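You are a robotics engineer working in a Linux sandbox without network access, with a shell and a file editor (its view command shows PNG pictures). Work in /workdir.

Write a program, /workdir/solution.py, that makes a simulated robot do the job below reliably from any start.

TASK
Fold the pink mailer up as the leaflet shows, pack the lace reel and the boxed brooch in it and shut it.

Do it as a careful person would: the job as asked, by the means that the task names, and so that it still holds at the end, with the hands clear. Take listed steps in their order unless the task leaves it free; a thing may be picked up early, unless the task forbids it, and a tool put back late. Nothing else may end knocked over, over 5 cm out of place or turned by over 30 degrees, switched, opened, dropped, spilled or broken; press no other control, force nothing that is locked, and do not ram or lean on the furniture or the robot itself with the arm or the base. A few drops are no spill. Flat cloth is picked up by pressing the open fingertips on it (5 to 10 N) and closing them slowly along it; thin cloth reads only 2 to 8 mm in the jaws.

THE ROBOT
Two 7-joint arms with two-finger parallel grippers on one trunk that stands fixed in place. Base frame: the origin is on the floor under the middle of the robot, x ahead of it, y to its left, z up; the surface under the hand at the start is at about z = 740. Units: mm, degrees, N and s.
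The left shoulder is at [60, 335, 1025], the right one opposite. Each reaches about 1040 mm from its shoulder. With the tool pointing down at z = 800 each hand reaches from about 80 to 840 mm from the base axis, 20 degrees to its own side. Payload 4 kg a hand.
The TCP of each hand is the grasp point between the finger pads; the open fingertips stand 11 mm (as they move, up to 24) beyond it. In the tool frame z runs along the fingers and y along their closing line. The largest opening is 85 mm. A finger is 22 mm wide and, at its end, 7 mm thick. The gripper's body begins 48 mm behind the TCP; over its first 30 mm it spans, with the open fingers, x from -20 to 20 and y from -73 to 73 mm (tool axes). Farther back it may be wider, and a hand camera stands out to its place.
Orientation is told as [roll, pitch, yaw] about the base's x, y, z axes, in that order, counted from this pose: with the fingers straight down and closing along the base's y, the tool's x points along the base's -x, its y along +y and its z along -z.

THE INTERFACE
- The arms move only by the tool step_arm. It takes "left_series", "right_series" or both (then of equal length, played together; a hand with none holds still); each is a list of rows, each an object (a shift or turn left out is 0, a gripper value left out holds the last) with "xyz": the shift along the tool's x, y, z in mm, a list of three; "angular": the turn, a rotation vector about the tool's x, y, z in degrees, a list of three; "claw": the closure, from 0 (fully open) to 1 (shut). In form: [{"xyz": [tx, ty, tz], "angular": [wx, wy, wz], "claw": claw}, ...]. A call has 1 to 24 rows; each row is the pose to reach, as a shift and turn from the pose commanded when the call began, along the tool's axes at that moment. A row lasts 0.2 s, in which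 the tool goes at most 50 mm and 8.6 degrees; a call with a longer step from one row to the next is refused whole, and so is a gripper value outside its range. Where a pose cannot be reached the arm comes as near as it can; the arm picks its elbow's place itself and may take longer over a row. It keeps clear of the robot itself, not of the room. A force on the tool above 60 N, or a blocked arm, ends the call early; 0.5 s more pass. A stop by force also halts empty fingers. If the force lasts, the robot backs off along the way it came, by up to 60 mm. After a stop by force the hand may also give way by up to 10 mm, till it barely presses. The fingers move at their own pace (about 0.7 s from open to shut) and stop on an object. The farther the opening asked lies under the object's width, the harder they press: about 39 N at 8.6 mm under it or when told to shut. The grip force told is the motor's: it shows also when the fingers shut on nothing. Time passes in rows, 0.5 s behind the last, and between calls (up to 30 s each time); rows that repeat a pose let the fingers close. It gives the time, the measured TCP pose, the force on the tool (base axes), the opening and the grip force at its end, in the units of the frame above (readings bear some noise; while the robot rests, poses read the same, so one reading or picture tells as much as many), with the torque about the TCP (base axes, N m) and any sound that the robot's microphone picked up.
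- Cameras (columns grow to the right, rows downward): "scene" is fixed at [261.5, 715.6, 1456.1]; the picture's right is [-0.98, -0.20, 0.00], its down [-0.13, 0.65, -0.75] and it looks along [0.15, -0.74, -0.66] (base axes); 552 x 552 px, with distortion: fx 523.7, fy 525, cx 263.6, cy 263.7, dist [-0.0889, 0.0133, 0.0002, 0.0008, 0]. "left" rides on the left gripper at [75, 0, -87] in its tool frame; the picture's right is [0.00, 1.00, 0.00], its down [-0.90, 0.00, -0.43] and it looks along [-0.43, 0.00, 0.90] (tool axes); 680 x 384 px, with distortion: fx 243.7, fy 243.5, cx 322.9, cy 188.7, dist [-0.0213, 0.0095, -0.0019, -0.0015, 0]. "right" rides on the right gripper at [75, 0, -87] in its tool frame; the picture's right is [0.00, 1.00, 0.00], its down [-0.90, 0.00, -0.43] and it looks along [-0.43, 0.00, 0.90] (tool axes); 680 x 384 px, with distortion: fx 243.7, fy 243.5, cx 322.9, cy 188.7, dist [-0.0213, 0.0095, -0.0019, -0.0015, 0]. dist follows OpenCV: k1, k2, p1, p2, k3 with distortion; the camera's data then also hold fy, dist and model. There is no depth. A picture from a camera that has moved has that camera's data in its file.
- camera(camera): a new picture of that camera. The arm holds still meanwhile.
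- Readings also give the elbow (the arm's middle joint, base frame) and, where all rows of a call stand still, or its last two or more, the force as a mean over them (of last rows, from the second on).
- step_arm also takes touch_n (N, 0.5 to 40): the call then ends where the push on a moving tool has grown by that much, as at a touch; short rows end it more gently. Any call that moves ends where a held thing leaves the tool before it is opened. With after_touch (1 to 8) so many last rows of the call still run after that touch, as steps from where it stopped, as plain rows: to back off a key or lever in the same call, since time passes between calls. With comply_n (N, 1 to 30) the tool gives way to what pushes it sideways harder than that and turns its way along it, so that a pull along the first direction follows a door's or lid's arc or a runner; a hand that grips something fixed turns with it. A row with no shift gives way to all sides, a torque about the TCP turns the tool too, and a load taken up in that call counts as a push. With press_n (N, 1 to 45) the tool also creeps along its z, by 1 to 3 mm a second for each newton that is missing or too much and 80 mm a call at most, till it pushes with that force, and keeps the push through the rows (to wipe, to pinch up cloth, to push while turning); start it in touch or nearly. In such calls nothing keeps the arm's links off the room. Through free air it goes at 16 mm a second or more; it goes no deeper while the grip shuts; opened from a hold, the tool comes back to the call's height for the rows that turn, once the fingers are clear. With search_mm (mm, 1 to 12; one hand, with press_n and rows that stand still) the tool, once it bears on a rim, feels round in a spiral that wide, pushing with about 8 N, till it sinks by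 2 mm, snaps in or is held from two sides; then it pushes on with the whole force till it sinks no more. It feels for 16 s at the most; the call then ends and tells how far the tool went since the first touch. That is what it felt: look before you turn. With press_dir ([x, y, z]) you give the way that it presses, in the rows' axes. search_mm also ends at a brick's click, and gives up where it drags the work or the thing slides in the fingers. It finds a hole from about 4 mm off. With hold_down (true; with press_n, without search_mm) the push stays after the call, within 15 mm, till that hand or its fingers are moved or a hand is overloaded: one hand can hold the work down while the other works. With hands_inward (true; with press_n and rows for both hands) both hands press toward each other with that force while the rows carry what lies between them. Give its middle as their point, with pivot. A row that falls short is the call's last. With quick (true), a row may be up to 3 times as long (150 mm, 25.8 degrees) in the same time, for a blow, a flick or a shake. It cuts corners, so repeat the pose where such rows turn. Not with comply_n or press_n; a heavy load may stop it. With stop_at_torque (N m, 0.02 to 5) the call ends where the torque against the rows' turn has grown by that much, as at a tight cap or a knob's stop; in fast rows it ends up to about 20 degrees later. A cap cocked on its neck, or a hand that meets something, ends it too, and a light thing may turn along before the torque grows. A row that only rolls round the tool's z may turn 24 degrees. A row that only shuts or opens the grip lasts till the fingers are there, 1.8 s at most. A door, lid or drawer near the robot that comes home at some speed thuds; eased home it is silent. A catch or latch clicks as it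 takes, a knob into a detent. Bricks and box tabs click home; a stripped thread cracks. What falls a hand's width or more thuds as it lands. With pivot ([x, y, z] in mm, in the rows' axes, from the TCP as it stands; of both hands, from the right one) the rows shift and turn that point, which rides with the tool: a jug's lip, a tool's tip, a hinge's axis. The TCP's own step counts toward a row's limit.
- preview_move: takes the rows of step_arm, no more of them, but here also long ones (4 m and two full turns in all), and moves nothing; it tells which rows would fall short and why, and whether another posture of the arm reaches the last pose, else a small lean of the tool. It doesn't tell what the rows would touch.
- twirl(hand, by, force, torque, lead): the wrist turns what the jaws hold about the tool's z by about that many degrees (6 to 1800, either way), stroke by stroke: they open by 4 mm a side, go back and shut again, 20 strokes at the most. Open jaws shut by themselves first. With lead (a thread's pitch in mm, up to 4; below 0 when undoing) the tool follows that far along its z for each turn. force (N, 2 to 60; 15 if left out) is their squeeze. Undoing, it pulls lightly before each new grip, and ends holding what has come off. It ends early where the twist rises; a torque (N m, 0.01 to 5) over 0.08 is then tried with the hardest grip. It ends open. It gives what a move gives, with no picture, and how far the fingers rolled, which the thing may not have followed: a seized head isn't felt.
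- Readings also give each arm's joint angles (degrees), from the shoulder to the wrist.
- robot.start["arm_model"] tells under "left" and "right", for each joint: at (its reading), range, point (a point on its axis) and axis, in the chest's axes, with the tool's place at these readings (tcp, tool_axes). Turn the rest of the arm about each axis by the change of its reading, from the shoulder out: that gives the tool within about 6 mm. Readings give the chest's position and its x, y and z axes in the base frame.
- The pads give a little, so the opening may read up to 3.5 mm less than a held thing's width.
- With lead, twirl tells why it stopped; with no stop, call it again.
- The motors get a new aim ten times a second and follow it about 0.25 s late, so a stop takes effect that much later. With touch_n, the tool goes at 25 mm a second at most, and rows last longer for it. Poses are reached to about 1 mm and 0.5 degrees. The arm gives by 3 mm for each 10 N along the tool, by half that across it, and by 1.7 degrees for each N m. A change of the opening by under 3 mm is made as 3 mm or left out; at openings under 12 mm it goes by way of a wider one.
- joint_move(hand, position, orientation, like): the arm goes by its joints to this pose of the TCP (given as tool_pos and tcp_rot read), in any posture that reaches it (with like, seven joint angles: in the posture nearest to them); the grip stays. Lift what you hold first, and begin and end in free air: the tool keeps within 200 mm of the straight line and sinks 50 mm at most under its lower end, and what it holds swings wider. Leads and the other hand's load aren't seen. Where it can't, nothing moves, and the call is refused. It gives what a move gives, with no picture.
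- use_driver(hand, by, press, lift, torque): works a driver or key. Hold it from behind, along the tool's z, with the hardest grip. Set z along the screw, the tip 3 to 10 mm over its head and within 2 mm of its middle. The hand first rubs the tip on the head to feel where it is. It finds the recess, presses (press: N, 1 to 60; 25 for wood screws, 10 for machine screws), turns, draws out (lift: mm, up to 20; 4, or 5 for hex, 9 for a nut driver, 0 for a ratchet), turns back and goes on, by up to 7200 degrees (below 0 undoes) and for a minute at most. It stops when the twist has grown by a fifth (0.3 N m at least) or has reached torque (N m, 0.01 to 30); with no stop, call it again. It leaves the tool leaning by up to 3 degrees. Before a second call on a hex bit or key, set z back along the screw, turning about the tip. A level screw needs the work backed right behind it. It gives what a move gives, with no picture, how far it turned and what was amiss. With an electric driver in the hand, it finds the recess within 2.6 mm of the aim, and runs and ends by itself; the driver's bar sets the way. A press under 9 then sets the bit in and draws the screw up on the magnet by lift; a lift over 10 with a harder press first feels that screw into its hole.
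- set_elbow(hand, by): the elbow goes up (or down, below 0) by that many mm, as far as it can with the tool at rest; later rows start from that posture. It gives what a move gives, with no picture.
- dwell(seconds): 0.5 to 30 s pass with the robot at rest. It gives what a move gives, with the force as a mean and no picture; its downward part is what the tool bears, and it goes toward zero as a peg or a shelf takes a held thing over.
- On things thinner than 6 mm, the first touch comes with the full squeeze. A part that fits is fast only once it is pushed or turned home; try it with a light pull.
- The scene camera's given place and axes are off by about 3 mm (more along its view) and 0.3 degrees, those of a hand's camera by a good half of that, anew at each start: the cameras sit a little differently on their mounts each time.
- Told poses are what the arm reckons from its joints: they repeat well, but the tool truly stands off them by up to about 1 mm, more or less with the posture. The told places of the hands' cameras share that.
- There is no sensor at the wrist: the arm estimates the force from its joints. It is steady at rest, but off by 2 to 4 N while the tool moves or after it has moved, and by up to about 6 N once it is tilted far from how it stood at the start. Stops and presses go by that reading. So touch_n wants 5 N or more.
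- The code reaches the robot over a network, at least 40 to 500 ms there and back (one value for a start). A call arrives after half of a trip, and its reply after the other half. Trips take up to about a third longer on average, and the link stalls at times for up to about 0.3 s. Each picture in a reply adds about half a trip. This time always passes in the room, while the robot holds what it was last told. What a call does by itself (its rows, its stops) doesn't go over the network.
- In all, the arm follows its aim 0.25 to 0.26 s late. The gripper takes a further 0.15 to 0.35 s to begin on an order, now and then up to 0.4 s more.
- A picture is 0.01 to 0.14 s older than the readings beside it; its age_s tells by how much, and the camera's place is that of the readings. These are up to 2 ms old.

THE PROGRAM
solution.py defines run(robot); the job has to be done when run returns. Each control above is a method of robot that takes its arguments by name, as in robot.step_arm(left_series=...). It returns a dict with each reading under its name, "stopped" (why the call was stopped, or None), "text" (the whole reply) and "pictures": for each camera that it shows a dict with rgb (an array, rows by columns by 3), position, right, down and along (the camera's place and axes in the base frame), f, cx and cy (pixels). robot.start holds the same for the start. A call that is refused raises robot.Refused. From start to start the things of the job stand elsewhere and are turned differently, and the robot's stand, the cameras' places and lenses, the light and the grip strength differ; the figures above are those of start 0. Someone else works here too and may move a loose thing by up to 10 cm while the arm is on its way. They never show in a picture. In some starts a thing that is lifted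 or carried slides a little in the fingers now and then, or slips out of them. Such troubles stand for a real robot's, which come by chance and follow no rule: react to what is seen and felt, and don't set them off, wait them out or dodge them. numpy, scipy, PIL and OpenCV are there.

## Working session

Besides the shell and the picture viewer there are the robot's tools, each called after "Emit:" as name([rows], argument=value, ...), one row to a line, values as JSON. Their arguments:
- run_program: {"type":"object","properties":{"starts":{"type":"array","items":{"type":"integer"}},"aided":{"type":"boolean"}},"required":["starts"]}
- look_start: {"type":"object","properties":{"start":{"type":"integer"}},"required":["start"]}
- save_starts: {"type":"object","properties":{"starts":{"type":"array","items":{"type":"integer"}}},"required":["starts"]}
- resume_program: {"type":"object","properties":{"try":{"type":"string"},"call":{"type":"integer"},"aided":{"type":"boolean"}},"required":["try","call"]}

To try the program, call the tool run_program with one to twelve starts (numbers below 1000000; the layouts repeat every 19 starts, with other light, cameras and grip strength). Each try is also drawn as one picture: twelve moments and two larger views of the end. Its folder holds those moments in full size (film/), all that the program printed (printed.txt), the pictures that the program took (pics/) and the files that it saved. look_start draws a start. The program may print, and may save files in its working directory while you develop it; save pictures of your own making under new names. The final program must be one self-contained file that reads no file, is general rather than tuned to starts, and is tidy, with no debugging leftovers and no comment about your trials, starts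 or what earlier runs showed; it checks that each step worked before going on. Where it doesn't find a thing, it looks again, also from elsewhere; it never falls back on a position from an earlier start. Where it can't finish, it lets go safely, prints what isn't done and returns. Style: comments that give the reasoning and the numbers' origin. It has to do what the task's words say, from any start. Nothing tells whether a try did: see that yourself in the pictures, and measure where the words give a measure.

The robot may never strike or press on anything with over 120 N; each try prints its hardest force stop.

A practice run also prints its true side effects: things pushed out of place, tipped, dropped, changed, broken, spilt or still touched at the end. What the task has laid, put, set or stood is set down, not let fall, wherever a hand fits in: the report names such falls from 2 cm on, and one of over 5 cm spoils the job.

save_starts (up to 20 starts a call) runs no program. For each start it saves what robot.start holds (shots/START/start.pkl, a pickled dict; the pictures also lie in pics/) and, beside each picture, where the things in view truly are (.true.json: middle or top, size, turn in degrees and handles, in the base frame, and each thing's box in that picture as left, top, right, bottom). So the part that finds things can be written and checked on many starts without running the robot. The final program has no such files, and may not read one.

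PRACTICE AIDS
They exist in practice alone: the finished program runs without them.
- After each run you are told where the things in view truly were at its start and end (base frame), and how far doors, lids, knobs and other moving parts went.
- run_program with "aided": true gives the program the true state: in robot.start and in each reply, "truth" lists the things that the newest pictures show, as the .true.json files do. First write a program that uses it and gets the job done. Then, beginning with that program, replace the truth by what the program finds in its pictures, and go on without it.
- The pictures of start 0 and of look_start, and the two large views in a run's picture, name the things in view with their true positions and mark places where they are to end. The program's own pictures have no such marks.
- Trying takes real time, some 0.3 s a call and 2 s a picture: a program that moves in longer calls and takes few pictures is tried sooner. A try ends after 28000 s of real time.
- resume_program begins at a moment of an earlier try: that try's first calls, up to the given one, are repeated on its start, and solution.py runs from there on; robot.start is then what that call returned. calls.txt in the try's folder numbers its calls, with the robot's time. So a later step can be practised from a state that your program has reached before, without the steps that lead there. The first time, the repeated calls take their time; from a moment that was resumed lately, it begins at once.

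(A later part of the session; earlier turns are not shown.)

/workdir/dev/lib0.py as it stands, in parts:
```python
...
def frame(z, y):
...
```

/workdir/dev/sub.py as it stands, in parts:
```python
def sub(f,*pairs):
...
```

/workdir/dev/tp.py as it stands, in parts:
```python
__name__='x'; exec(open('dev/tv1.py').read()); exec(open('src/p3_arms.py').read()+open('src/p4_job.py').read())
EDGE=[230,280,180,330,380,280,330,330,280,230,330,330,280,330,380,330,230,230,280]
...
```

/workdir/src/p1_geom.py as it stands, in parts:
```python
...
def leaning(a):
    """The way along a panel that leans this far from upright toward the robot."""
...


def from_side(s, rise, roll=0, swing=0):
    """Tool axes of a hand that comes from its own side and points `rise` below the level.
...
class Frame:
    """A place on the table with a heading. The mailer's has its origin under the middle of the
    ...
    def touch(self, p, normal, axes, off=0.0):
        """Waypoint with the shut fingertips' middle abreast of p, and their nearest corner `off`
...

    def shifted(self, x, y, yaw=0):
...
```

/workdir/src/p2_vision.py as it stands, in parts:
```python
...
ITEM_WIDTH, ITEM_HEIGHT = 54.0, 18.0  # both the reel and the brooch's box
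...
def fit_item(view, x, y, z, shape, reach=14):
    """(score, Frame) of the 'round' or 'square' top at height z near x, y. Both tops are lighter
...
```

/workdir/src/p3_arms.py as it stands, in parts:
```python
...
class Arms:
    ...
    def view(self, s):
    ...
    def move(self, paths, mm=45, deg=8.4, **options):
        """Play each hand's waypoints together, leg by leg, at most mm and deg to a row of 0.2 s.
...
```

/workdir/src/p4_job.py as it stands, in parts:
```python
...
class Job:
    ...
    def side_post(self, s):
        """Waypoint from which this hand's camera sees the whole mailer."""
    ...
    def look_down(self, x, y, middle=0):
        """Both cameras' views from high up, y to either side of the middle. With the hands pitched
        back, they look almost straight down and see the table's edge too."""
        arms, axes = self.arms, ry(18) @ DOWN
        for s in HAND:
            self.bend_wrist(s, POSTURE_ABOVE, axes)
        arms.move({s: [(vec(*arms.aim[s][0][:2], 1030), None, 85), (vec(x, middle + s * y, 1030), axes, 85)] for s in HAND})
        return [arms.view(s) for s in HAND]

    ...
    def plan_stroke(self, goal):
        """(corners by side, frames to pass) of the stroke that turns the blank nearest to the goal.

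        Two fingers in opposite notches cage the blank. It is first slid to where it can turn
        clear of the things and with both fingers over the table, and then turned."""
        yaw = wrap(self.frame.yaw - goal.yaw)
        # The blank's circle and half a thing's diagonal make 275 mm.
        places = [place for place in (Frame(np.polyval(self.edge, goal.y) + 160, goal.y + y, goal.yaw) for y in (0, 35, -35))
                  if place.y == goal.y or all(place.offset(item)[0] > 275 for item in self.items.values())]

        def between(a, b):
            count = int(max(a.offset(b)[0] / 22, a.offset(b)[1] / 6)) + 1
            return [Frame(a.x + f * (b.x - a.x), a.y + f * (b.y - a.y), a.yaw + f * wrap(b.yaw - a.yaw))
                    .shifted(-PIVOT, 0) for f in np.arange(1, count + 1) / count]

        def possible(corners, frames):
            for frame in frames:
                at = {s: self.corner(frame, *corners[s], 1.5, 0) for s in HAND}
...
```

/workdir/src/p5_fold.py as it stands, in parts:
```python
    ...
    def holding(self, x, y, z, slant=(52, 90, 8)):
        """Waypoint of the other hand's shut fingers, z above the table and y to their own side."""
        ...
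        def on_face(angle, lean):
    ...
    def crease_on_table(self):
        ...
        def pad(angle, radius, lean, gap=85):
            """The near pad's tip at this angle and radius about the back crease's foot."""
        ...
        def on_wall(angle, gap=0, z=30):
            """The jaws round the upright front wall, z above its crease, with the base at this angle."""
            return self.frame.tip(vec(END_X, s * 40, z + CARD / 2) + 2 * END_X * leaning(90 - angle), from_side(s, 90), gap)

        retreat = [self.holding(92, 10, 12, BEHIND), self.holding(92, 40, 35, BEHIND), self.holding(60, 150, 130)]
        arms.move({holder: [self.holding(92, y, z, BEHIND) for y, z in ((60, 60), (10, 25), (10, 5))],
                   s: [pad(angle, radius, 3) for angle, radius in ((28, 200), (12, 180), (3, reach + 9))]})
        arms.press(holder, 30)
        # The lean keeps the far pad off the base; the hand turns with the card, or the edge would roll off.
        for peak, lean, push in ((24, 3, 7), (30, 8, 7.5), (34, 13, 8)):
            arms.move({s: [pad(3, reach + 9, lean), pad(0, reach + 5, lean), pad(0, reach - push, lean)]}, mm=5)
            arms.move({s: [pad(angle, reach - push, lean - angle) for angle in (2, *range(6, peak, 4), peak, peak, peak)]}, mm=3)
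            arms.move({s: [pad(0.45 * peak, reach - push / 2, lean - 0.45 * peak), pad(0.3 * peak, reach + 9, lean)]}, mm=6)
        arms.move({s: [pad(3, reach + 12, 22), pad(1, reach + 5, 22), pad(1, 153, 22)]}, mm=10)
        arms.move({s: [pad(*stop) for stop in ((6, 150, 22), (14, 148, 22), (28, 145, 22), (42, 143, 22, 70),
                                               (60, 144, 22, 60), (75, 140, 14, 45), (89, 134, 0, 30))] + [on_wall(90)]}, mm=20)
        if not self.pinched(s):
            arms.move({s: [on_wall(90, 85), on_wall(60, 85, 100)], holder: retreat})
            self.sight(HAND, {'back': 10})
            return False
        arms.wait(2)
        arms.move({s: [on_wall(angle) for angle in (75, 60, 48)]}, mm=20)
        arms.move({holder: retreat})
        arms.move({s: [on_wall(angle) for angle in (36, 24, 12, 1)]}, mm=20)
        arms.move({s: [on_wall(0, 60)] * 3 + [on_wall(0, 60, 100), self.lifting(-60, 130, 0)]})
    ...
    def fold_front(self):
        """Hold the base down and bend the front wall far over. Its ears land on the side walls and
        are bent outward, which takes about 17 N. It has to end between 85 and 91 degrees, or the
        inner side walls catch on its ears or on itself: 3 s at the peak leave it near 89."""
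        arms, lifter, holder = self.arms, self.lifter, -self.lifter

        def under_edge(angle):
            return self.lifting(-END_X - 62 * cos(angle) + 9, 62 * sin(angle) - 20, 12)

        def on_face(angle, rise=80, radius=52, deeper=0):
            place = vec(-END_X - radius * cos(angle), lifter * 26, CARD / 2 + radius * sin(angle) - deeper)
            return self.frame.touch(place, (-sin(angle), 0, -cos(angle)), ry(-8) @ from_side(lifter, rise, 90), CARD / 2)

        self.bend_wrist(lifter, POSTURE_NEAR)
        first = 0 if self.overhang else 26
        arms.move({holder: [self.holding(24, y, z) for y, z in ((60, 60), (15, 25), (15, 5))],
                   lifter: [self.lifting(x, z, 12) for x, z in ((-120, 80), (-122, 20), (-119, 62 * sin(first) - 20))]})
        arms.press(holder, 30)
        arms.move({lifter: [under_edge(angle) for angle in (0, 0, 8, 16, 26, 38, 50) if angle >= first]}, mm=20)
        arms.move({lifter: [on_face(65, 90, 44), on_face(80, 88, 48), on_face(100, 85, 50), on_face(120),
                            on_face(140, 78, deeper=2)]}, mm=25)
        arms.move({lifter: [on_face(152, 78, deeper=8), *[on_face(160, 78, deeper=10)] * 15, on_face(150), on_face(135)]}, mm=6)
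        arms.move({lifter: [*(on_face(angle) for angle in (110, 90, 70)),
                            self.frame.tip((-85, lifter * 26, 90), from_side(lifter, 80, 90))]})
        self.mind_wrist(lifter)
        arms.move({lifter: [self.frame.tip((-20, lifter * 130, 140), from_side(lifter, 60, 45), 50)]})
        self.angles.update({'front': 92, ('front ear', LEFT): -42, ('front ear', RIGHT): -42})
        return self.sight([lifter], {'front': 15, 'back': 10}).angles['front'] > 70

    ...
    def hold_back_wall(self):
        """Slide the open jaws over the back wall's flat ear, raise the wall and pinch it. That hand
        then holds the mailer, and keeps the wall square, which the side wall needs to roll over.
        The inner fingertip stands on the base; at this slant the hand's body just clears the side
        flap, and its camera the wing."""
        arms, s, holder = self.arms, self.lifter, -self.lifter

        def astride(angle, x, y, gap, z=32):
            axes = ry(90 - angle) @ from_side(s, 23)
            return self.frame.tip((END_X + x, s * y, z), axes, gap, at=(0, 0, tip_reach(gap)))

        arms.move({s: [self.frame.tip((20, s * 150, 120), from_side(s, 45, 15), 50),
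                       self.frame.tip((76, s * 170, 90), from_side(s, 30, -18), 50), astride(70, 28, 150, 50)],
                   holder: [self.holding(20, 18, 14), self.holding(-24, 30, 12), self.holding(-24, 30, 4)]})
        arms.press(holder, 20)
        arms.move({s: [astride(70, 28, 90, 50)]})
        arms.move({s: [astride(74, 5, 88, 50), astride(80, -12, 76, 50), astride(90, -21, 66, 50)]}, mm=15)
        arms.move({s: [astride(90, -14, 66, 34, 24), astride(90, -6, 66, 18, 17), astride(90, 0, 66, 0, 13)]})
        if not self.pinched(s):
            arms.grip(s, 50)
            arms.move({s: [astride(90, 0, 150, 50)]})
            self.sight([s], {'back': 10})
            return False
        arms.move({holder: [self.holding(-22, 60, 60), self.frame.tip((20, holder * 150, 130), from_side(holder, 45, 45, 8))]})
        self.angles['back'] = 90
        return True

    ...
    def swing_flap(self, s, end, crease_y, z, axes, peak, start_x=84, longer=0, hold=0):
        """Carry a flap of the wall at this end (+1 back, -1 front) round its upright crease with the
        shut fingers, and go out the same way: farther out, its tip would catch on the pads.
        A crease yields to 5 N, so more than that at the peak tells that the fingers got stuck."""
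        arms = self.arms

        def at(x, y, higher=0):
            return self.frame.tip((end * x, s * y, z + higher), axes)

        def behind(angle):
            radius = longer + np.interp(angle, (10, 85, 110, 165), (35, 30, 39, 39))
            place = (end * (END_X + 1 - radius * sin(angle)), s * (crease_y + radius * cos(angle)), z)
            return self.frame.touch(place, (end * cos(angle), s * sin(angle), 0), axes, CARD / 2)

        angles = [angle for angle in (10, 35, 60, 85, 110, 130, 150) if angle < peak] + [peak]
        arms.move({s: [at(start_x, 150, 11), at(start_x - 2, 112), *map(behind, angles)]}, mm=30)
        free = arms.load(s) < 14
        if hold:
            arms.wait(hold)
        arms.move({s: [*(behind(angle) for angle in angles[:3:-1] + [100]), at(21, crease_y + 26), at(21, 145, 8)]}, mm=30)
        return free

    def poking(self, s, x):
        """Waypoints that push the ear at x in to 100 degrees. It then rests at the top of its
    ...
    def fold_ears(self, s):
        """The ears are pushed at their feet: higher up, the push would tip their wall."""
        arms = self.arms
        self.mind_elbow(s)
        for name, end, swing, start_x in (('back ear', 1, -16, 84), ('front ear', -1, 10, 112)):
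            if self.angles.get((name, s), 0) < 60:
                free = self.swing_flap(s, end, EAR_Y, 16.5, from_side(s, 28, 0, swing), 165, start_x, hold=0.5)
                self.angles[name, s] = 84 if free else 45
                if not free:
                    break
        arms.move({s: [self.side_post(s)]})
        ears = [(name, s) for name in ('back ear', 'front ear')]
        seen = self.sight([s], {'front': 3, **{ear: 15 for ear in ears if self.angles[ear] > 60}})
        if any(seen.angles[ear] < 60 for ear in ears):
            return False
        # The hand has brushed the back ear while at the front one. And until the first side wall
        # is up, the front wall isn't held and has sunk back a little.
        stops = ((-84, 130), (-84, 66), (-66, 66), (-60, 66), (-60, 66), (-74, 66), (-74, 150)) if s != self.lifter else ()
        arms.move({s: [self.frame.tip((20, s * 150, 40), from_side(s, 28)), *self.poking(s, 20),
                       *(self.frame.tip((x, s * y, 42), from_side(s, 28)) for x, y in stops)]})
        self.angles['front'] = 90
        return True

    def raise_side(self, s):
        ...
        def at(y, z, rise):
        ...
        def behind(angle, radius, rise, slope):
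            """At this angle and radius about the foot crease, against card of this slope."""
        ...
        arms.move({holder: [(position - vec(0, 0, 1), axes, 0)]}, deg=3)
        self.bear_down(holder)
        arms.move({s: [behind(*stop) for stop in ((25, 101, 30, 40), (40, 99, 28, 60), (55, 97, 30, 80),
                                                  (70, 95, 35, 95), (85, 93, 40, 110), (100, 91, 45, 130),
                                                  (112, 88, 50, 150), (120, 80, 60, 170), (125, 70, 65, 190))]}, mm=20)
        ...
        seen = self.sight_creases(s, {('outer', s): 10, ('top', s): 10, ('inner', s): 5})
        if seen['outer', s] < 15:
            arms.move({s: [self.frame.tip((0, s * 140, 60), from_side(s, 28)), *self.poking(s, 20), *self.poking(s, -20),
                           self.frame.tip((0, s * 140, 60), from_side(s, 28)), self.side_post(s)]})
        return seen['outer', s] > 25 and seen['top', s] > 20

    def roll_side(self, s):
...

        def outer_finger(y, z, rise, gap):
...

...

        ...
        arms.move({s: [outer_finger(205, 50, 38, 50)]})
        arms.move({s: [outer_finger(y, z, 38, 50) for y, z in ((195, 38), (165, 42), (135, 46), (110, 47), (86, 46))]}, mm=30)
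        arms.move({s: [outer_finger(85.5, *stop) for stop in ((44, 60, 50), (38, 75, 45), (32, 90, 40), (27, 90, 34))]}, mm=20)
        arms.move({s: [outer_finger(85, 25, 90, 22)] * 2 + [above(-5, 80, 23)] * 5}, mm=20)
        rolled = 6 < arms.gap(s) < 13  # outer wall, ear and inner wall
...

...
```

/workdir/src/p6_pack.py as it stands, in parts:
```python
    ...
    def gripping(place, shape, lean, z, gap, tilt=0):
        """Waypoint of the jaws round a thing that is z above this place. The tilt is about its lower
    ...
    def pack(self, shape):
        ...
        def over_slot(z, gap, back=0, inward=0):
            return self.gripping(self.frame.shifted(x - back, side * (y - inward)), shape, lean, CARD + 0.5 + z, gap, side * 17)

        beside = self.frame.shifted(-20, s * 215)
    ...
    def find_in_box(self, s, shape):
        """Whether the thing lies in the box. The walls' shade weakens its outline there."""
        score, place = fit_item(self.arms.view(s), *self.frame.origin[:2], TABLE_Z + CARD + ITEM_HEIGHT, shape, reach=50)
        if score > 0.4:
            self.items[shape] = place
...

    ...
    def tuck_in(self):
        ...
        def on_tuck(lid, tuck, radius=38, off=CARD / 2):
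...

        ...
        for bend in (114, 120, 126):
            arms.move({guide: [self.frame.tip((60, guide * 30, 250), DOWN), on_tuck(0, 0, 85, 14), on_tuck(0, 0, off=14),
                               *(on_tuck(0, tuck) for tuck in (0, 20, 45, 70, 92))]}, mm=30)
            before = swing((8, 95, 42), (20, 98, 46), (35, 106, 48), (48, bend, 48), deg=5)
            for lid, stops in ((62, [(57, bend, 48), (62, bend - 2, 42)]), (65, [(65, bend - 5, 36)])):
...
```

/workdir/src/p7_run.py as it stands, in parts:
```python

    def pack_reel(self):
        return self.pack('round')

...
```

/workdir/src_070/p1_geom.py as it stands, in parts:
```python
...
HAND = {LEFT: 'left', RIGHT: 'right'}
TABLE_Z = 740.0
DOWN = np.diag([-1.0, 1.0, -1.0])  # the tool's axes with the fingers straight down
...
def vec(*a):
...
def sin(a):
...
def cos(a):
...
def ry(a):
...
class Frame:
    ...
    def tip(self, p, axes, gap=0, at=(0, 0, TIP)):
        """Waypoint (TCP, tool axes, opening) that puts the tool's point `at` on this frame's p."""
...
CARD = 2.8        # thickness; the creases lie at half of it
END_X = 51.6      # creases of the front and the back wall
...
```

```bash
cd /workdir && python - <<'E'
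exec(open('dev/sub.py').read())
sub('src/p4_job.py',
'''        arms.move({s: [(vec(*arms.aim[s][0][:2], 1030), None, 85), (vec(x, middle + s * y, 1030), axes, 85)] for s in HAND})
''','''        arms.move({s: [(vec(*arms.aim[s][0][:2], z), None, 85), (vec(x, middle + s * y, z), axes, 85)] for s in HAND})
''',
'''        arms, axes = self.arms, ry(18) @ DOWN
''','''        arms, axes, z = self.arms, ry(18) @ DOWN, TABLE_Z + 290
''',
'''        # The blank's circle and half a thing's diagonal make 275 mm.
        places = [place for place in (Frame(np.polyval(self.edge, goal.y) + 160, goal.y + y, goal.yaw) for y in (0, 35, -35))
''','''        # The blank's circle and half a thing's diagonal make 275 mm.
        x = np.polyval(self.edge, goal.y) + 160
        places = [place for place in (Frame(x, goal.y + y, goal.yaw) for y in (0, 35, -35))
''')
sub('src/p5_fold.py',
'''            return self.frame.tip(vec(END_X, s * 40, z + CARD / 2) + 2 * END_X * leaning(90 - angle), from_side(s, 90), gap)
''','''            place = vec(END_X, s * 40, z + CARD / 2) + 2 * END_X * leaning(90 - angle)
            return self.frame.tip(place, from_side(s, 90), gap)
''',
'''            arms.move({s: [pad(angle, reach - push, lean - angle) for angle in (2, *range(6, peak, 4), peak, peak, peak)]}, mm=3)
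            arms.move({s: [pad(0.45 * peak, reach - push / 2, lean - 0.45 * peak), pad(0.3 * peak, reach + 9, lean)]}, mm=6)
''','''            angles = (2, *range(6, peak, 4), peak, peak, peak)
            arms.move({s: [pad(angle, reach - push, lean - angle) for angle in angles]}, mm=3)
            arms.move({s: [pad(0.45 * peak, reach - push / 2, lean - 0.45 * peak),
                           pad(0.3 * peak, reach + 9, lean)]}, mm=6)
''',
'''        arms.move({s: [pad(*stop) for stop in ((6, 150, 22), (14, 148, 22), (28, 145, 22), (42, 143, 22, 70),
                                               (60, 144, 22, 60), (75, 140, 14, 45), (89, 134, 0, 30))] + [on_wall(90)]}, mm=20)
''','''        stops = ((6, 150, 22), (14, 148, 22), (28, 145, 22), (42, 143, 22, 70), (60, 144, 22, 60),
                 (75, 140, 14, 45), (89, 134, 0, 30))
        arms.move({s: [pad(*stop) for stop in stops] + [on_wall(90)]}, mm=20)
''',
'''            return self.frame.touch(place, (-sin(angle), 0, -cos(angle)), ry(-8) @ from_side(lifter, rise, 90), CARD / 2)
''','''            axes = ry(-8) @ from_side(lifter, rise, 90)
            return self.frame.touch(place, (-sin(angle), 0, -cos(angle)), axes, CARD / 2)
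''',
'''        arms.move({lifter: [on_face(152, 78, deeper=8), *[on_face(160, 78, deeper=10)] * 15, on_face(150), on_face(135)]}, mm=6)
''','''        arms.move({lifter: [on_face(152, 78, deeper=8), *[on_face(160, 78, deeper=10)] * 15,
                            on_face(150), on_face(135)]}, mm=6)
''',
'''        arms.move({holder: [self.holding(-22, 60, 60), self.frame.tip((20, holder * 150, 130), from_side(holder, 45, 45, 8))]})
''','''        arms.move({holder: [self.holding(-22, 60, 60),
                            self.frame.tip((20, holder * 150, 130), from_side(holder, 45, 45, 8))]})
''',
'''        arms.move({s: [*(behind(angle) for angle in angles[:3:-1] + [100]), at(21, crease_y + 26), at(21, 145, 8)]}, mm=30)
''','''        arms.move({s: [*map(behind, angles[:3:-1] + [100]), at(21, crease_y + 26), at(21, 145, 8)]}, mm=30)
''',
'''        # The hand has brushed the back ear while at the front one. And until the first side wall
        # is up, the front wall isn't held and has sunk back a little.
        stops = ((-84, 130), (-84, 66), (-66, 66), (-60, 66), (-60, 66), (-74, 66), (-74, 150)) if s != self.lifter else ()
        arms.move({s: [self.frame.tip((20, s * 150, 40), from_side(s, 28)), *self.poking(s, 20),
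                       *(self.frame.tip((x, s * y, 42), from_side(s, 28)) for x, y in stops)]})
''','''        # The hand brushes the back ear while it is at the front one, so that is pushed in again. And
        # until the first side wall is up nothing holds the front wall, so that is nudged upright.
        path = [self.frame.tip((20, s * 150, 40), from_side(s, 28)), *self.poking(s, 20)]
        if s != self.lifter:
            nudge = (-84, 130), (-84, 66), (-66, 66), (-60, 66), (-60, 66), (-74, 66), (-74, 150)
            path += [self.frame.tip((x, s * y, 42), from_side(s, 28)) for x, y in nudge]
        arms.move({s: path})
''',
'''        if seen['outer', s] < 15:
            arms.move({s: [self.frame.tip((0, s * 140, 60), from_side(s, 28)), *self.poking(s, 20), *self.poking(s, -20),
                           self.frame.tip((0, s * 140, 60), from_side(s, 28)), self.side_post(s)]})
''','''        if seen['outer', s] < 15:  # an ear that has sprung back locks it
            before_ears = self.frame.tip((0, s * 140, 60), from_side(s, 28))
            arms.move({s: [before_ears, *self.poking(s, 20), *self.poking(s, -20), before_ears, self.side_post(s)]})
''',
'''        arms.move({s: [outer_finger(y, z, 38, 50) for y, z in ((195, 38), (165, 42), (135, 46), (110, 47), (86, 46))]}, mm=30)
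        arms.move({s: [outer_finger(85.5, *stop) for stop in ((44, 60, 50), (38, 75, 45), (32, 90, 40), (27, 90, 34))]}, mm=20)
''','''        raising = (195, 38), (165, 42), (135, 46), (110, 47), (86, 46)
        arms.move({s: [outer_finger(y, z, 38, 50) for y, z in raising]}, mm=30)
        rolling = (44, 60, 50), (38, 75, 45), (32, 90, 40), (27, 90, 34)
        arms.move({s: [outer_finger(85.5, *stop) for stop in rolling]}, mm=20)
''')
sub('src/p6_pack.py',
'''            return self.gripping(self.frame.shifted(x - back, side * (y - inward)), shape, lean, CARD + 0.5 + z, gap, side * 17)
''','''            slot = self.frame.shifted(x - back, side * (y - inward))
            return self.gripping(slot, shape, lean, CARD + 0.5 + z, gap, side * 17)
''',
'''        score, place = fit_item(self.arms.view(s), *self.frame.origin[:2], TABLE_Z + CARD + ITEM_HEIGHT, shape, reach=50)
''','''        z = TABLE_Z + CARD + ITEM_HEIGHT
        score, place = fit_item(self.arms.view(s), self.frame.x, self.frame.y, z, shape, reach=50)
''',
'''            arms.move({guide: [self.frame.tip((60, guide * 30, 250), DOWN), on_tuck(0, 0, 85, 14), on_tuck(0, 0, off=14),
                               *(on_tuck(0, tuck) for tuck in (0, 20, 45, 70, 92))]}, mm=30)
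''','''            arms.move({guide: [self.frame.tip((60, guide * 30, 250), DOWN), on_tuck(0, 0, 85, 14),
                               on_tuck(0, 0, off=14), *(on_tuck(0, tuck) for tuck in (0, 20, 45, 70, 92))]}, mm=30)
''',
'''    def pack_reel(self):
''','''    # -- Steps that come in pairs -------------------------------------------------------------------

    def pack_reel(self):
''')
E
awk 'length>120{print FILENAME": "FNR}' src/p*.py; sed -n 60,120p dev/fake.py
```

```text
src/p6_pack.py: 101
src/p6_pack.py: 124
src/p6_pack.py: 216
    items={k:Frame(*T[v]['centre'][:2],wrap(T[v]['yaw'],90) if k=='square' else 0) for k,v in ITEM_NAME.items()}
    G=globals(); job.arms.view=lambda s:1; job.tuck_shows=lambda *a:False
    G['find_blank']=lambda v:job.frame or blank; G['find_table_edge']=lambda v:vec(0,EDGES[n]); G['find_items']=lambda v:items
    def sighting(v,frame,angles,free=None,sway=0):
        r=Seen(); r.frame,r.angles,r.support=frame,dict(angles),500; return r
    G['Sighting']=sighting; G['calibrate']=lambda v,f:(job.arms.mounts,f,900)
    G['find_rose']=lambda v,i:vec(0,0); G['fit_item']=lambda v,x,y,z,shape,reach=0:(1,Frame(x,y,items[shape].yaw))
    job.arms.gap=lambda s:{'hold_wing':6,'roll_side':9,'pick_up':53,'fold_wing':3}.get(traceback.extract_stack()[-2].name,3)
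    Arms.miss=lambda self,s:0; Arms.settle=lambda self,s:self.strained.discard(s)
    if 'take_posture' in Arms.__dict__ and not hasattr(Arms,'_tp'):
        Arms._tp=Arms.take_posture
        def tp(self,s,p,R,j): self._tp(s,p,R,j); self.aim[s]=(p,R)
        Arms.take_posture=tp
def dry(n):
    r=Fake(n); job=Job(r); install(job,n); r.job=job; r.fail=''
    try:
        for f,_,_ in STEPS:
            r.step=f.__name__
            if not f(job): r.fail+=' !'+r.step
    except Exception as e: r.fail+=' %s: %r'%(r.step,e); r.tb=traceback.format_exc()
    return r
def report(n):
    r=dry(n); j=r.job; T=truth(n); y0=T['pink mailer']['centre'][1]; out='%d edge %d y0 %d lifter %d closer %d t%.0f%s'%(n,EDGES[n],y0,j.lifter,j.closer,r.t,r.fail+r.jm[20:])
    steps=list(dict.fromkeys(x['step'] for x in r.rows)); bad=[]
    for st in steps:
        R=[x for x in r.rows if x['step']==st]; t=''
        for s,h in HAND.items():
            Q=np.array([x[h][0] for x in R]); E=np.array([x[h][1] for x in R]); W=np.array([x[h][2] for x in R]); M=np.array([x[h][4] for x in R]); lim=np.degrees(r.K[h].lim)
            mg=np.minimum(Q-lim[:,0],lim[:,1]-Q).min(0); ey=max((s*E[:,1]).max(),(s*W[:,1]).max()); wall=(780+s*y0)-ey
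            u=''
            if (wall<WALL and (s==RIGHT or BOTH)) or VERB: u+=' wall%.0f'%wall
            mast=np.hypot(E[:,0]+46,E[:,1]).min()
            if mast<140: u+=' mast%.0f'%mast
            if E[:,2].min()<860 or VERB: u+=' ez%.0f'%E[:,2].min()
            if M.max()>2: u+=' MISS%.0f@%s'%(M.max(),R[M.argmax()]['line'])
            if mg.min()<3: u+=' lim%s'%(np.flatnonzero(mg<3)+1)
            if VERB: u+=' J%s'%Q[-1]
            if u: t+=' %s:%s'%(h[0],u)
        d=min(min(segdist(x['left'][a],x['left'][a+1] if a==1 else x['left'][3]-110*x['left'][5][:,2],x['right'][b],x['right'][b+1] if b==1 else x['right'][3]-110*x['right'][5][:,2]) for a in (1,2) for b in (1,2)) for x in R[::2])
        if d<150: t+=' ARMS%.0f'%d
        if t: bad.append(st+t)
    return out+''.join(('\n   ' if VERB else ' | ')+b for b in bad)
VERB='-v' in sys.argv; BOTH='-b' in sys.argv; WALL=110
for a in sys.argv[1:]:
    if a[0]=='+': exec(open(a[1:]).read())
if __name__=='__main__':
    from multiprocessing import Pool
    ns=[int(a) for a in sys.argv[1:] if a.isdigit()] or range(19)
    for o in Pool().imap(report,ns): print(o)Traceback (most recent call last):
  File "<stdin>", line 75, in <module>
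  File "<string>", line 4, in sub
AssertionError: ('/workdir/src/p6_pack.py', '    def pack_reel(self):\n')
```

```bash
cd /workdir && python - <<'E'
exec(open('dev/sub.py').read())
sub('src/p6_pack.py',
'''            return self.gripping(self.frame.shifted(x - back, side * (y - inward)), shape, lean, CARD + 0.5 + z, gap, side * 17)
''','''            slot = self.frame.shifted(x - back, side * (y - inward))
            return self.gripping(slot, shape, lean, CARD + 0.5 + z, gap, side * 17)
''',
'''        score, place = fit_item(self.arms.view(s), *self.frame.origin[:2], TABLE_Z + CARD + ITEM_HEIGHT, shape, reach=50)
''','''        z = TABLE_Z + CARD + ITEM_HEIGHT
        score, place = fit_item(self.arms.view(s), self.frame.x, self.frame.y, z, shape, reach=50)
''',
'''            arms.move({guide: [self.frame.tip((60, guide * 30, 250), DOWN), on_tuck(0, 0, 85, 14), on_tuck(0, 0, off=14),
                               *(on_tuck(0, tuck) for tuck in (0, 20, 45, 70, 92))]}, mm=30)
''','''            arms.move({guide: [self.frame.tip((60, guide * 30, 250), DOWN), on_tuck(0, 0, 85, 14),
                               on_tuck(0, 0, off=14), *(on_tuck(0, tuck) for tuck in (0, 20, 45, 70, 92))]}, mm=30)
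''')
sub('src/p7_run.py','''    def pack_reel(self):
''','''    # -- Steps that come in pairs -------------------------------------------------------------------

    def pack_reel(self):
''')
E
awk 'length>120{print FILENAME": "FNR}' src/p*.py; python dev/build.py final && python -m pyflakes solution.py 2>&1 | head; time python dev/fake.py 2>&1 | cut -c1-230
```

```text
python3.13: No module named pyflakes
0 edge 230 y0 -24 lifter 1 closer 1 t342 crease_ba:l fold_fron:l! | second_roll ARMS144 | pack_reel l: mast96
1 edge 280 y0 30 lifter 1 closer 1 t360 crease_ba:l fold_fron:l! pack_reel:l! | second_roll ARMS149
2 edge 180 y0 73 lifter 1 closer 1 t389 crease_ba:l fold_fron:l! | place_blank r: lim[4] | crease_back l: mast129 | second_roll l: mast132 | let_go_of_box l: mast139 | pack_reel l: mast112
3 edge 330 y0 31 lifter -1 closer 1 t358 crease_ba:r fold_fron:r! pack_reel:l! | second_roll ARMS150
4 edge 380 y0 -117 lifter 1 closer 1 t345 crease_ba:l fold_fron:l! | crease_back ARMS136 | second_roll ARMS140 | let_go_of_box ARMS140 | hold_lid r: lim[6] | fold_wing r: lim[6] | tuck_in l: lim[6] | shut_lid l: lim[6]
5 edge 280 y0 -24 lifter -1 closer 1 t343 crease_ba:r fold_fron:r! | second_roll ARMS146 | pack_reel l: mast87 | tuck_in l: lim[6] | shut_lid l: lim[6]
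6 edge 330 y0 -63 lifter 1 closer 1 t343 crease_ba:l fold_fron:l! | pack_reel l: mast112 | tuck_in l: lim[6] | shut_lid l: lim[6]
7 edge 330 y0 -148 lifter 1 closer 1 t371 crease_ba:l fold_fron:l! pack_reel:l! | crease_back ARMS147 | second_roll l: mast125 ARMS145 | let_go_of_box l: mast134 ARMS145 | hold_lid r: lim[6] | fold_wing r: lim[6]
8 edge 280 y0 -64 lifter 1 closer 1 t346 crease_ba:l fold_fron:l! | second_roll l: mast120 | let_go_of_box l: mast128 | pack_reel l: mast107 | hold_lid r: lim[6] | fold_wing r: lim[6] | tuck_in l: lim[6] | shut_lid l: lim[6]
9 edge 230 y0 -171 lifter 1 closer 1 t344 crease_ba:l fold_fron:l! | hold_back_wall r: lim[4] | second_roll l: mast119 | let_go_of_box l: mast127 | pack_reel l: mast119 | hold_lid r: lim[6] | fold_wing r: lim[6] | tuck_in l: lim[6
10 edge 330 y0 -13 lifter 1 closer 1 t359 crease_ba:l fold_fron:l! pack_reel:l!
11 edge 330 y0 93 lifter -1 closer 1 t360 crease_ba:r fold_fron:r! pack_reel:l! | second_roll r: mast136
12 edge 280 y0 -80 lifter 1 closer 1 t359 crease_ba:l fold_fron:l! pack_reel:l! | second_roll l: mast111 | let_go_of_box l: mast120 | hold_lid r: lim[6] | fold_wing r: lim[6]
13 edge 330 y0 12 lifter 1 closer 1 t359 crease_ba:l fold_fron:l! pack_reel:l! | second_roll l: mast139
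14 edge 380 y0 -11 lifter -1 closer 1 t344 crease_ba:r fold_fron:r! | second_roll ARMS138 | let_go_of_box ARMS148 | tuck_in l: lim[6] | shut_lid l: lim[6]
15 edge 330 y0 -109 lifter 1 closer 1 t344 crease_ba:l fold_fron:l! | second_roll l: mast119 | let_go_of_box l: mast129 | pack_reel l: mast110 | hold_lid r: lim[6] | fold_wing r: lim[6] | tuck_in l: lim[6] | shut_lid l: lim[6]
16 edge 230 y0 75 lifter -1 closer 1 t344 crease_ba:r fold_fron:r! | second_roll ARMS149 | pack_reel l: mast82 lim[4] | tuck_in l: lim[6] | shut_lid l: lim[6]
17 edge 230 y0 -170 lifter 1 closer 1 t360 crease_ba:l fold_fron:l! pack_reel:l! | hold_back_wall r: lim[4] | second_roll l: mast113 | let_go_of_box l: mast121 | hold_lid r: lim[6] | fold_wing r: lim[6]
18 edge 280 y0 60 lifter 1 closer 1 t359 crease_ba:l fold_fron:l! pack_reel:l! | second_roll ARMS144
real	0m32.091s
user	1m0.089s
sys	0m0.539s
```

Emit:
run_program(starts=[38,43,50,56])

```text
start 38: the program ran to its end; ended at 408 s after 182 calls; force stops 0; side effects: none; picture: runs/071_start38/film.png
truly, at the start (base frame, mm): pink mailer middle [376.0, -24.0, 741.0], turned -91.0 degrees; lace reel middle [366.0, 316.0, 749.0], turned -76.0 degrees; pink mailer inside top [380.0, -24.0, 743.0], turned -91.0 degrees; boxed brooch middle [427.0, -339.0, 749.0], turned 124.0 degrees; pink mailer left inner wall middle [379.0, 160.0, 741.0], turned to -0.0 degrees (shut 90.0, open 0.0); pink mailer left lid wing middle [542.0, 68.0, 741.0], turned to 0.0 degrees (shut 90.0, open 0.0); pink mailer right back ear middle [455.0, -128.0, 741.0], turned to 0.0 degrees (shut 90.0, open 0.0); pink mailer left back ear middle [459.0, 77.0, 741.0], turned to 0.0 degrees (shut 90.0, open 0.0); pink mailer right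 inner wall middle [373.0, -208.0, 741.0], turned to -0.0 degrees (shut 90.0, open 0.0); pink mailer right lid wing middle [538.0, -122.0, 741.0], turned to 0.0 degrees (shut 90.0, open 0.0); pink mailer left wall top middle [378.0, 126.0, 741.0], turned to -0.0 degrees (shut 90.0, open 0.0); pink mailer right wall top middle [373.0, -174.0, 741.0], turned to -0.0 degrees (shut 90.0, open 0.0); pink mailer right outer wall middle [374.0, -139.0, 741.0], turned to -0.0 degrees (shut 90.0, open 0.0); pink mailer left outer wall middle [378.0, 91.0, 741.0], turned to -0.0 degrees (shut 90.0, open 0.0); pink mailer back wall middle [459.0, -26.0, 741.0], turned to -0.0 degrees (shut 90.0, open 0.0); pink mailer lid middle [540.0, -27.0, 741.0], turned to -0.0 degrees (shut 90.0, open 0.0)
truly, at the end (base frame, mm): pink mailer left wall top middle [430.0, 83.0, 805.0], turned to 89.7 degrees (shut 90.0, open 0.0); pink mailer right wall top middle [430.0, -77.0, 804.0], turned to 93.5 degrees (shut 90.0, open 0.0); pink mailer left outer wall middle [430.0, 86.0, 773.0], turned to 89.6 degrees (shut 90.0, open 0.0); pink mailer right outer wall middle [430.0, -81.0, 773.0], turned to 89.6 degrees (shut 90.0, open 0.0); pink mailer right lid wing middle [432.0, -67.0, 779.0], turned to 95.8 degrees (shut 90.0, open 0.0); pink mailer right inner wall middle [430.0, -73.0, 773.0], turned to 85.9 degrees (shut 90.0, open 0.0); pink mailer left lid wing middle [432.0, 70.0, 780.0], turned to 103.3 degrees (shut 90.0, open 0.0); pink mailer lid middle [431.0, 3.0, 802.0], turned to 91.5 degrees (shut 90.0, open 0.0); pink mailer front wall middle [378.0, 3.0, 773.0], turned to 89.2 degrees (shut 90.0, open 0.0); pink mailer tuck flap middle [381.0, 3.0, 772.0], turned to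 88.1 degrees (shut 90.0, open 0.0); pink mailer back wall middle [481.0, 3.0, 773.0], turned to 91.2 degrees (shut 90.0, open 0.0)
truly, parts that move: pink mailer left inner wall turns from 90 (shut) to 0 (open) degrees: -0 at the start, -0 to 109.8 on the way, 89.6 at the end; pink mailer left lid wing turns from 90 (shut) to 0 (open) degrees: 0 at the start, 0 to 172 on the way, 103.3 at the end; pink mailer right back ear turns from 90 (shut) to 0 (open) degrees: 0 at the start, 0 to 161 on the way, 89.5 at the end; pink mailer left back ear turns from 90 (shut) to 0 (open) degrees: 0 at the start, -1.3 to 160.9 on the way, 89.5 at the end; pink mailer right inner wall turns from 90 (shut) to 0 (open) degrees: -0 at the start, -0 to 110.1 on the way, 85.9 at the end; pink mailer right lid wing turns from 90 (shut) to 0 (open) degrees: 0 at the start, -0.6 to 170.6 on the way, 95.8 at the end; pink mailer left wall top turns from 90 (shut) to 0 (open) degrees: -0 at the start, -0 to 99.4 on the way, 89.7 at the end; pink mailer right wall top turns from 90 (shut) to 0 (open) degrees: -0 at the start, -0 to 99.2 on the way, 93.5 at the end
The mailer is folded, packed and shut.

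start 43: the program ran to its end; ended at 365 s after 183 calls; force stops 0; side effects: none; picture: runs/071_start43/film.png
truly, at the start (base frame, mm): pink mailer middle [477.0, -24.0, 741.0], turned -52.0 degrees; lace reel middle [390.0, 309.0, 749.0], turned 139.0 degrees; pink mailer inside top [480.0, -21.0, 743.0], turned -52.0 degrees; boxed brooch middle [442.0, -300.0, 749.0], turned -93.0 degrees; pink mailer left lid wing middle [547.0, 153.0, 741.0], turned to 0.0 degrees (shut 90.0, open 0.0); pink mailer left back ear middle [477.0, 107.0, 741.0], turned to 0.0 degrees (shut 90.0, open 0.0); pink mailer left inner wall middle [363.0, 121.0, 741.0], turned to -0.0 degrees (shut 90.0, open 0.0); pink mailer left wall top middle [384.0, 94.0, 741.0], turned to -0.0 degrees (shut 90.0, open 0.0); pink mailer lid middle [606.0, 78.0, 741.0], turned to -0.0 degrees (shut 90.0, open 0.0); pink mailer left outer wall middle [406.0, 67.0, 741.0], turned to -0.0 degrees (shut 90.0, open 0.0); pink mailer tuck flap middle [667.0, 126.0, 741.0], turned to -0.0 degrees (shut 90.0, open 0.0); pink mailer back wall middle [542.0, 28.0, 741.0], turned to -0.0 degrees (shut 90.0, open 0.0); pink mailer right front ear middle [476.0, -155.0, 741.0], turned to -0.0 degrees (shut 90.0, open 0.0); pink mailer front wall middle [412.0, -75.0, 741.0], turned to 0.0 degrees (shut 90.0, open 0.0); pink mailer right outer wall middle [548.0, -114.0, 741.0], turned to -0.0 degrees (shut 90.0, open 0.0); pink mailer right wall top middle [569.0, -141.0, 741.0], turned to -0.0 degrees (shut 90.0, open 0.0)
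truly, at the end (base frame, mm): pink mailer middle [431.0, 8.0, 741.0], turned -90.0 degrees; pink mailer right wall top middle [431.0, -72.0, 804.0], turned to 94.4 degrees (shut 90.0, open 0.0); pink mailer left wall top middle [431.0, 88.0, 804.0], turned to 94.6 degrees (shut 90.0, open 0.0); pink mailer left outer wall middle [431.0, 91.0, 773.0], turned to 89.6 degrees (shut 90.0, open 0.0); pink mailer right outer wall middle [431.0, -76.0, 773.0], turned to 89.6 degrees (shut 90.0, open 0.0); pink mailer right lid wing middle [433.0, -62.0, 779.0], turned to 95.3 degrees (shut 90.0, open 0.0); pink mailer left inner wall middle [431.0, 84.0, 773.0], turned to 84.8 degrees (shut 90.0, open 0.0); pink mailer right inner wall middle [431.0, -69.0, 773.0], turned to 84.9 degrees (shut 90.0, open 0.0); pink mailer left lid wing middle [433.0, 75.0, 780.0], turned to 103.3 degrees (shut 90.0, open 0.0); pink mailer lid middle [432.0, 8.0, 802.0], turned to 91.5 degrees (shut 90.0, open 0.0); pink mailer front wall middle [379.0, 8.0, 773.0], turned to 89.2 degrees (shut 90.0, open 0.0); pink mailer tuck flap middle [382.0, 8.0, 772.0], turned to 88.1 degrees (shut 90.0, open 0.0); pink mailer back wall middle [482.0, 8.0, 773.0], turned to 91.2 degrees (shut 90.0, open 0.0)
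truly, parts that move: pink mailer left lid wing turns from 90 (shut) to 0 (open) degrees: 0 at the start, 0 to 172 on the way, 103.3 at the end; pink mailer left back ear turns from 90 (shut) to 0 (open) degrees: 0 at the start, 0 to 165.5 on the way, 89.5 at the end; pink mailer left inner wall turns from 90 (shut) to 0 (open) degrees: -0 at the start, -0 to 110.3 on the way, 84.8 at the end; pink mailer left wall top turns from 90 (shut) to 0 (open) degrees: -0 at the start, -0 to 99.2 on the way, 94.6 at the end; pink mailer lid turns from 90 (shut) to 0 (open) degrees: -0 at the start, -0 to 91.5 on the way, 91.5 at the end; pink mailer left outer wall turns from 90 (shut) to 0 (open) degrees: -0 at the start, -0 to 90.4 on the way, 89.6 at the end; pink mailer tuck flap turns from 90 (shut) to 0 (open) degrees: -0 at the start, -0 to 115.1 on the way, 88.1 at the end; pink mailer back wall turns from 90 (shut) to 0 (open) degrees: -0 at the start, -0 to 91.2 on the way, 91.2 at the end
The mailer is folded, packed and shut.

start 50: the program ran to its end; ended at 371 s after 179 calls; force stops 0; side effects: none; picture: runs/071_start50/film.png
truly, at the start (base frame, mm): pink mailer middle [390.0, -80.0, 741.0], turned -104.0 degrees; lace reel middle [410.0, 203.0, 749.0], turned -142.0 degrees; pink mailer inside top [394.0, -81.0, 743.0], turned -104.0 degrees; boxed brooch middle [384.0, -476.0, 749.0], turned -106.0 degrees; pink mailer left back ear middle [494.0, 0.0, 741.0], turned to 0.0 degrees (shut 90.0, open 0.0); pink mailer left lid wing middle [572.0, -27.0, 741.0], turned to 0.0 degrees (shut 90.0, open 0.0); pink mailer left inner wall middle [434.0, 99.0, 741.0], turned to -0.0 degrees (shut 90.0, open 0.0); pink mailer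 left wall top middle [426.0, 66.0, 741.0], turned to -0.0 degrees (shut 90.0, open 0.0); pink mailer left outer wall middle [418.0, 32.0, 741.0], turned to -0.0 degrees (shut 90.0, open 0.0); pink mailer right lid wing middle [526.0, -212.0, 741.0], turned to 0.0 degrees (shut 90.0, open 0.0); pink mailer right back ear middle [444.0, -199.0, 741.0], turned to 0.0 degrees (shut 90.0, open 0.0); pink mailer right inner wall middle [345.0, -258.0, 741.0], turned to -0.0 degrees (shut 90.0, open 0.0); pink mailer right wall top middle [353.0, -225.0, 741.0], turned to -0.0 degrees (shut 90.0, open 0.0); pink mailer back wall middle [470.0, -100.0, 741.0], turned to -0.0 degrees (shut 90.0, open 0.0); pink mailer lid middle [549.0, -120.0, 741.0], turned to -0.0 degrees (shut 90.0, open 0.0); pink mailer right outer wall middle [362.0, -191.0, 741.0], turned to -0.0 degrees (shut 90.0, open 0.0)
truly, at the end (base frame, mm): pink mailer left wall top middle [431.0, -27.0, 804.0], turned to 94.8 degrees (shut 90.0, open 0.0); pink mailer right wall top middle [427.0, -187.0, 804.0], turned to 94.5 degrees (shut 90.0, open 0.0); pink mailer left outer wall middle [431.0, -24.0, 773.0], turned to 89.6 degrees (shut 90.0, open 0.0); pink mailer right outer wall middle [427.0, -191.0, 773.0], turned to 89.6 degrees (shut 90.0, open 0.0); pink mailer left inner wall middle [431.0, -31.0, 773.0], turned to 84.5 degrees (shut 90.0, open 0.0); pink mailer right lid wing middle [429.0, -177.0, 779.0], turned to 95.4 degrees (shut 90.0, open 0.0); pink mailer right inner wall middle [427.0, -183.0, 773.0], turned to 84.8 degrees (shut 90.0, open 0.0); pink mailer left lid wing middle [432.0, -40.0, 780.0], turned to 103.3 degrees (shut 90.0, open 0.0); pink mailer lid middle [429.0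, -107.0, 802.0], turned to 91.5 degrees (shut 90.0, open 0.0); pink mailer front wall middle [377.0, -106.0, 773.0], turned to 89.2 degrees (shut 90.0, open 0.0); pink mailer tuck flap middle [380.0, -106.0, 772.0], turned to 88.1 degrees (shut 90.0, open 0.0); pink mailer back wall middle [480.0, -108.0, 773.0], turned to 91.2 degrees (shut 90.0, open 0.0)
truly, parts that move: pink mailer left back ear turns from 90 (shut) to 0 (open) degrees: 0 at the start, -0.3 to 163.1 on the way, 89.5 at the end; pink mailer left lid wing turns from 90 (shut) to 0 (open) degrees: 0 at the start, 0 to 172 on the way, 103.3 at the end; pink mailer left inner wall turns from 90 (shut) to 0 (open) degrees: -0 at the start, -0 to 108.5 on the way, 84.5 at the end; pink mailer left wall top turns from 90 (shut) to 0 (open) degrees: -0 at the start, -0 to 99 on the way, 94.8 at the end; pink mailer left outer wall turns from 90 (shut) to 0 (open) degrees: -0 at the start, -0 to 90.3 on the way, 89.6 at the end; pink mailer right lid wing turns from 90 (shut) to 0 (open) degrees: 0 at the start, -0.1 to 168.8 on the way, 95.4 at the end; pink mailer right back ear turns from 90 (shut) to 0 (open) degrees: 0 at the start, 0 to 159.2 on the way, 89.5 at the end; pink mailer right inner wall turns from 90 (shut) to 0 (open) degrees: -0 at the start, -0 to 110.6 on the way, 84.8 at the end
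The mailer is folded, packed and shut.

start 56: the program ran to its end; ended at 358 s after 180 calls; force stops 0; side effects: none; picture: runs/071_start56/film.png
truly, at the start (base frame, mm): pink mailer middle [453.0, 60.0, 741.0], turned -85.0 degrees; lace reel middle [420.0, 344.0, 749.0], turned -163.0 degrees; pink mailer inside top [457.0, 60.0, 743.0], turned -85.0 degrees; boxed brooch middle [457.0, -352.0, 749.0], turned -139.0 degrees; pink mailer right inner wall middle [468.0, -123.0, 741.0], turned to -0.0 degrees (shut 90.0, open 0.0); pink mailer left back ear middle [526.0, 169.0, 741.0], turned to 0.0 degrees (shut 90.0, open 0.0); pink mailer left wall top middle [440.0, 209.0, 741.0], turned to -0.0 degrees (shut 90.0, open 0.0); pink mailer left outer wall middle [443.0, 175.0, 741.0], turned to -0.0 degrees (shut 90.0, open 0.0); pink mailer left inner wall middle [438.0, 243.0, 741.0], turned to -0.0 degrees (shut 90.0, open 0.0); pink mailer right wall top middle [466.0, -89.0, 741.0], turned to -0.0 degrees (shut 90.0, open 0.0); pink mailer left lid wing middle [609.0, 168.0, 741.0], turned to 0.0 degrees (shut 90.0, open 0.0); pink mailer right outer wall middle [463.0, -55.0, 741.0], turned to -0.0 degrees (shut 90.0, open 0.0); pink mailer back wall middle [536.0, 67.0, 741.0], turned to -0.0 degrees (shut 90.0, open 0.0); pink mailer left front ear middle [363.0, 155.0, 741.0], turned to -0.0 degrees (shut 90.0, open 0.0); pink mailer right back ear middle [543.0, -35.0, 741.0], turned to 0.0 degrees (shut 90.0, open 0.0); pink mailer lid middle [617.0, 74.0, 741.0], turned to -0.0 degrees (shut 90.0, open 0.0)
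truly, at the end (base frame, mm): pink mailer middle [430.0, -5.0, 741.0], turned -92.0 degrees; pink mailer right wall top middle [427.0, -85.0, 804.0], turned to 94.4 degrees (shut 90.0, open 0.0); pink mailer left wall top middle [432.0, 75.0, 804.0], turned to 93.8 degrees (shut 90.0, open 0.0); pink mailer right outer wall middle [427.0, -88.0, 773.0], turned to 89.6 degrees (shut 90.0, open 0.0); pink mailer left outer wall middle [432.0, 79.0, 773.0], turned to 89.6 degrees (shut 90.0, open 0.0); pink mailer right lid wing middle [429.0, -75.0, 779.0], turned to 94.8 degrees (shut 90.0, open 0.0); pink mailer right inner wall middle [428.0, -81.0, 773.0], turned to 84.9 degrees (shut 90.0, open 0.0); pink mailer left inner wall middle [432.0, 72.0, 773.0], turned to 85.6 degrees (shut 90.0, open 0.0); pink mailer left lid wing middle [433.0, 62.0, 780.0], turned to 103.3 degrees (shut 90.0, open 0.0); pink mailer lid middle [430.0, -5.0, 802.0], turned to 91.5 degrees (shut 90.0, open 0.0); pink mailer front wall middle [378.0, -3.0, 773.0], turned to 89.2 degrees (shut 90.0, open 0.0); pink mailer tuck flap middle [381.0, -3.0, 772.0], turned to 88.1 degrees (shut 90.0, open 0.0); pink mailer back wall middle [481.0, -6.0, 773.0], turned to 91.2 degrees (shut 90.0, open 0.0)
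truly, parts that move: pink mailer right inner wall turns from 90 (shut) to 0 (open) degrees: -0 at the start, -0 to 109.4 on the way, 84.9 at the end; pink mailer left back ear turns from 90 (shut) to 0 (open) degrees: 0 at the start, -0.7 to 158.7 on the way, 89.5 at the end; pink mailer left wall top turns from 90 (shut) to 0 (open) degrees: -0 at the start, -0 to 99.3 on the way, 93.8 at the end; pink mailer left outer wall turns from 90 (shut) to 0 (open) degrees: -0 at the start, -0 to 90.3 on the way, 89.6 at the end; pink mailer left inner wall turns from 90 (shut) to 0 (open) degrees: -0 at the start, -0 to 110.1 on the way, 85.6 at the end; pink mailer right wall top turns from 90 (shut) to 0 (open) degrees: -0 at the start, -0 to 99.3 on the way, 94.4 at the end; pink mailer left lid wing turns from 90 (shut) to 0 (open) degrees: 0 at the start, 0 to 172 on the way, 103.3 at the end; pink mailer right outer wall turns from 90 (shut) to 0 (open) degrees: -0 at the start, -0 to 90.4 on the way, 89.6 at the end
The mailer is folded, packed and shut.
```

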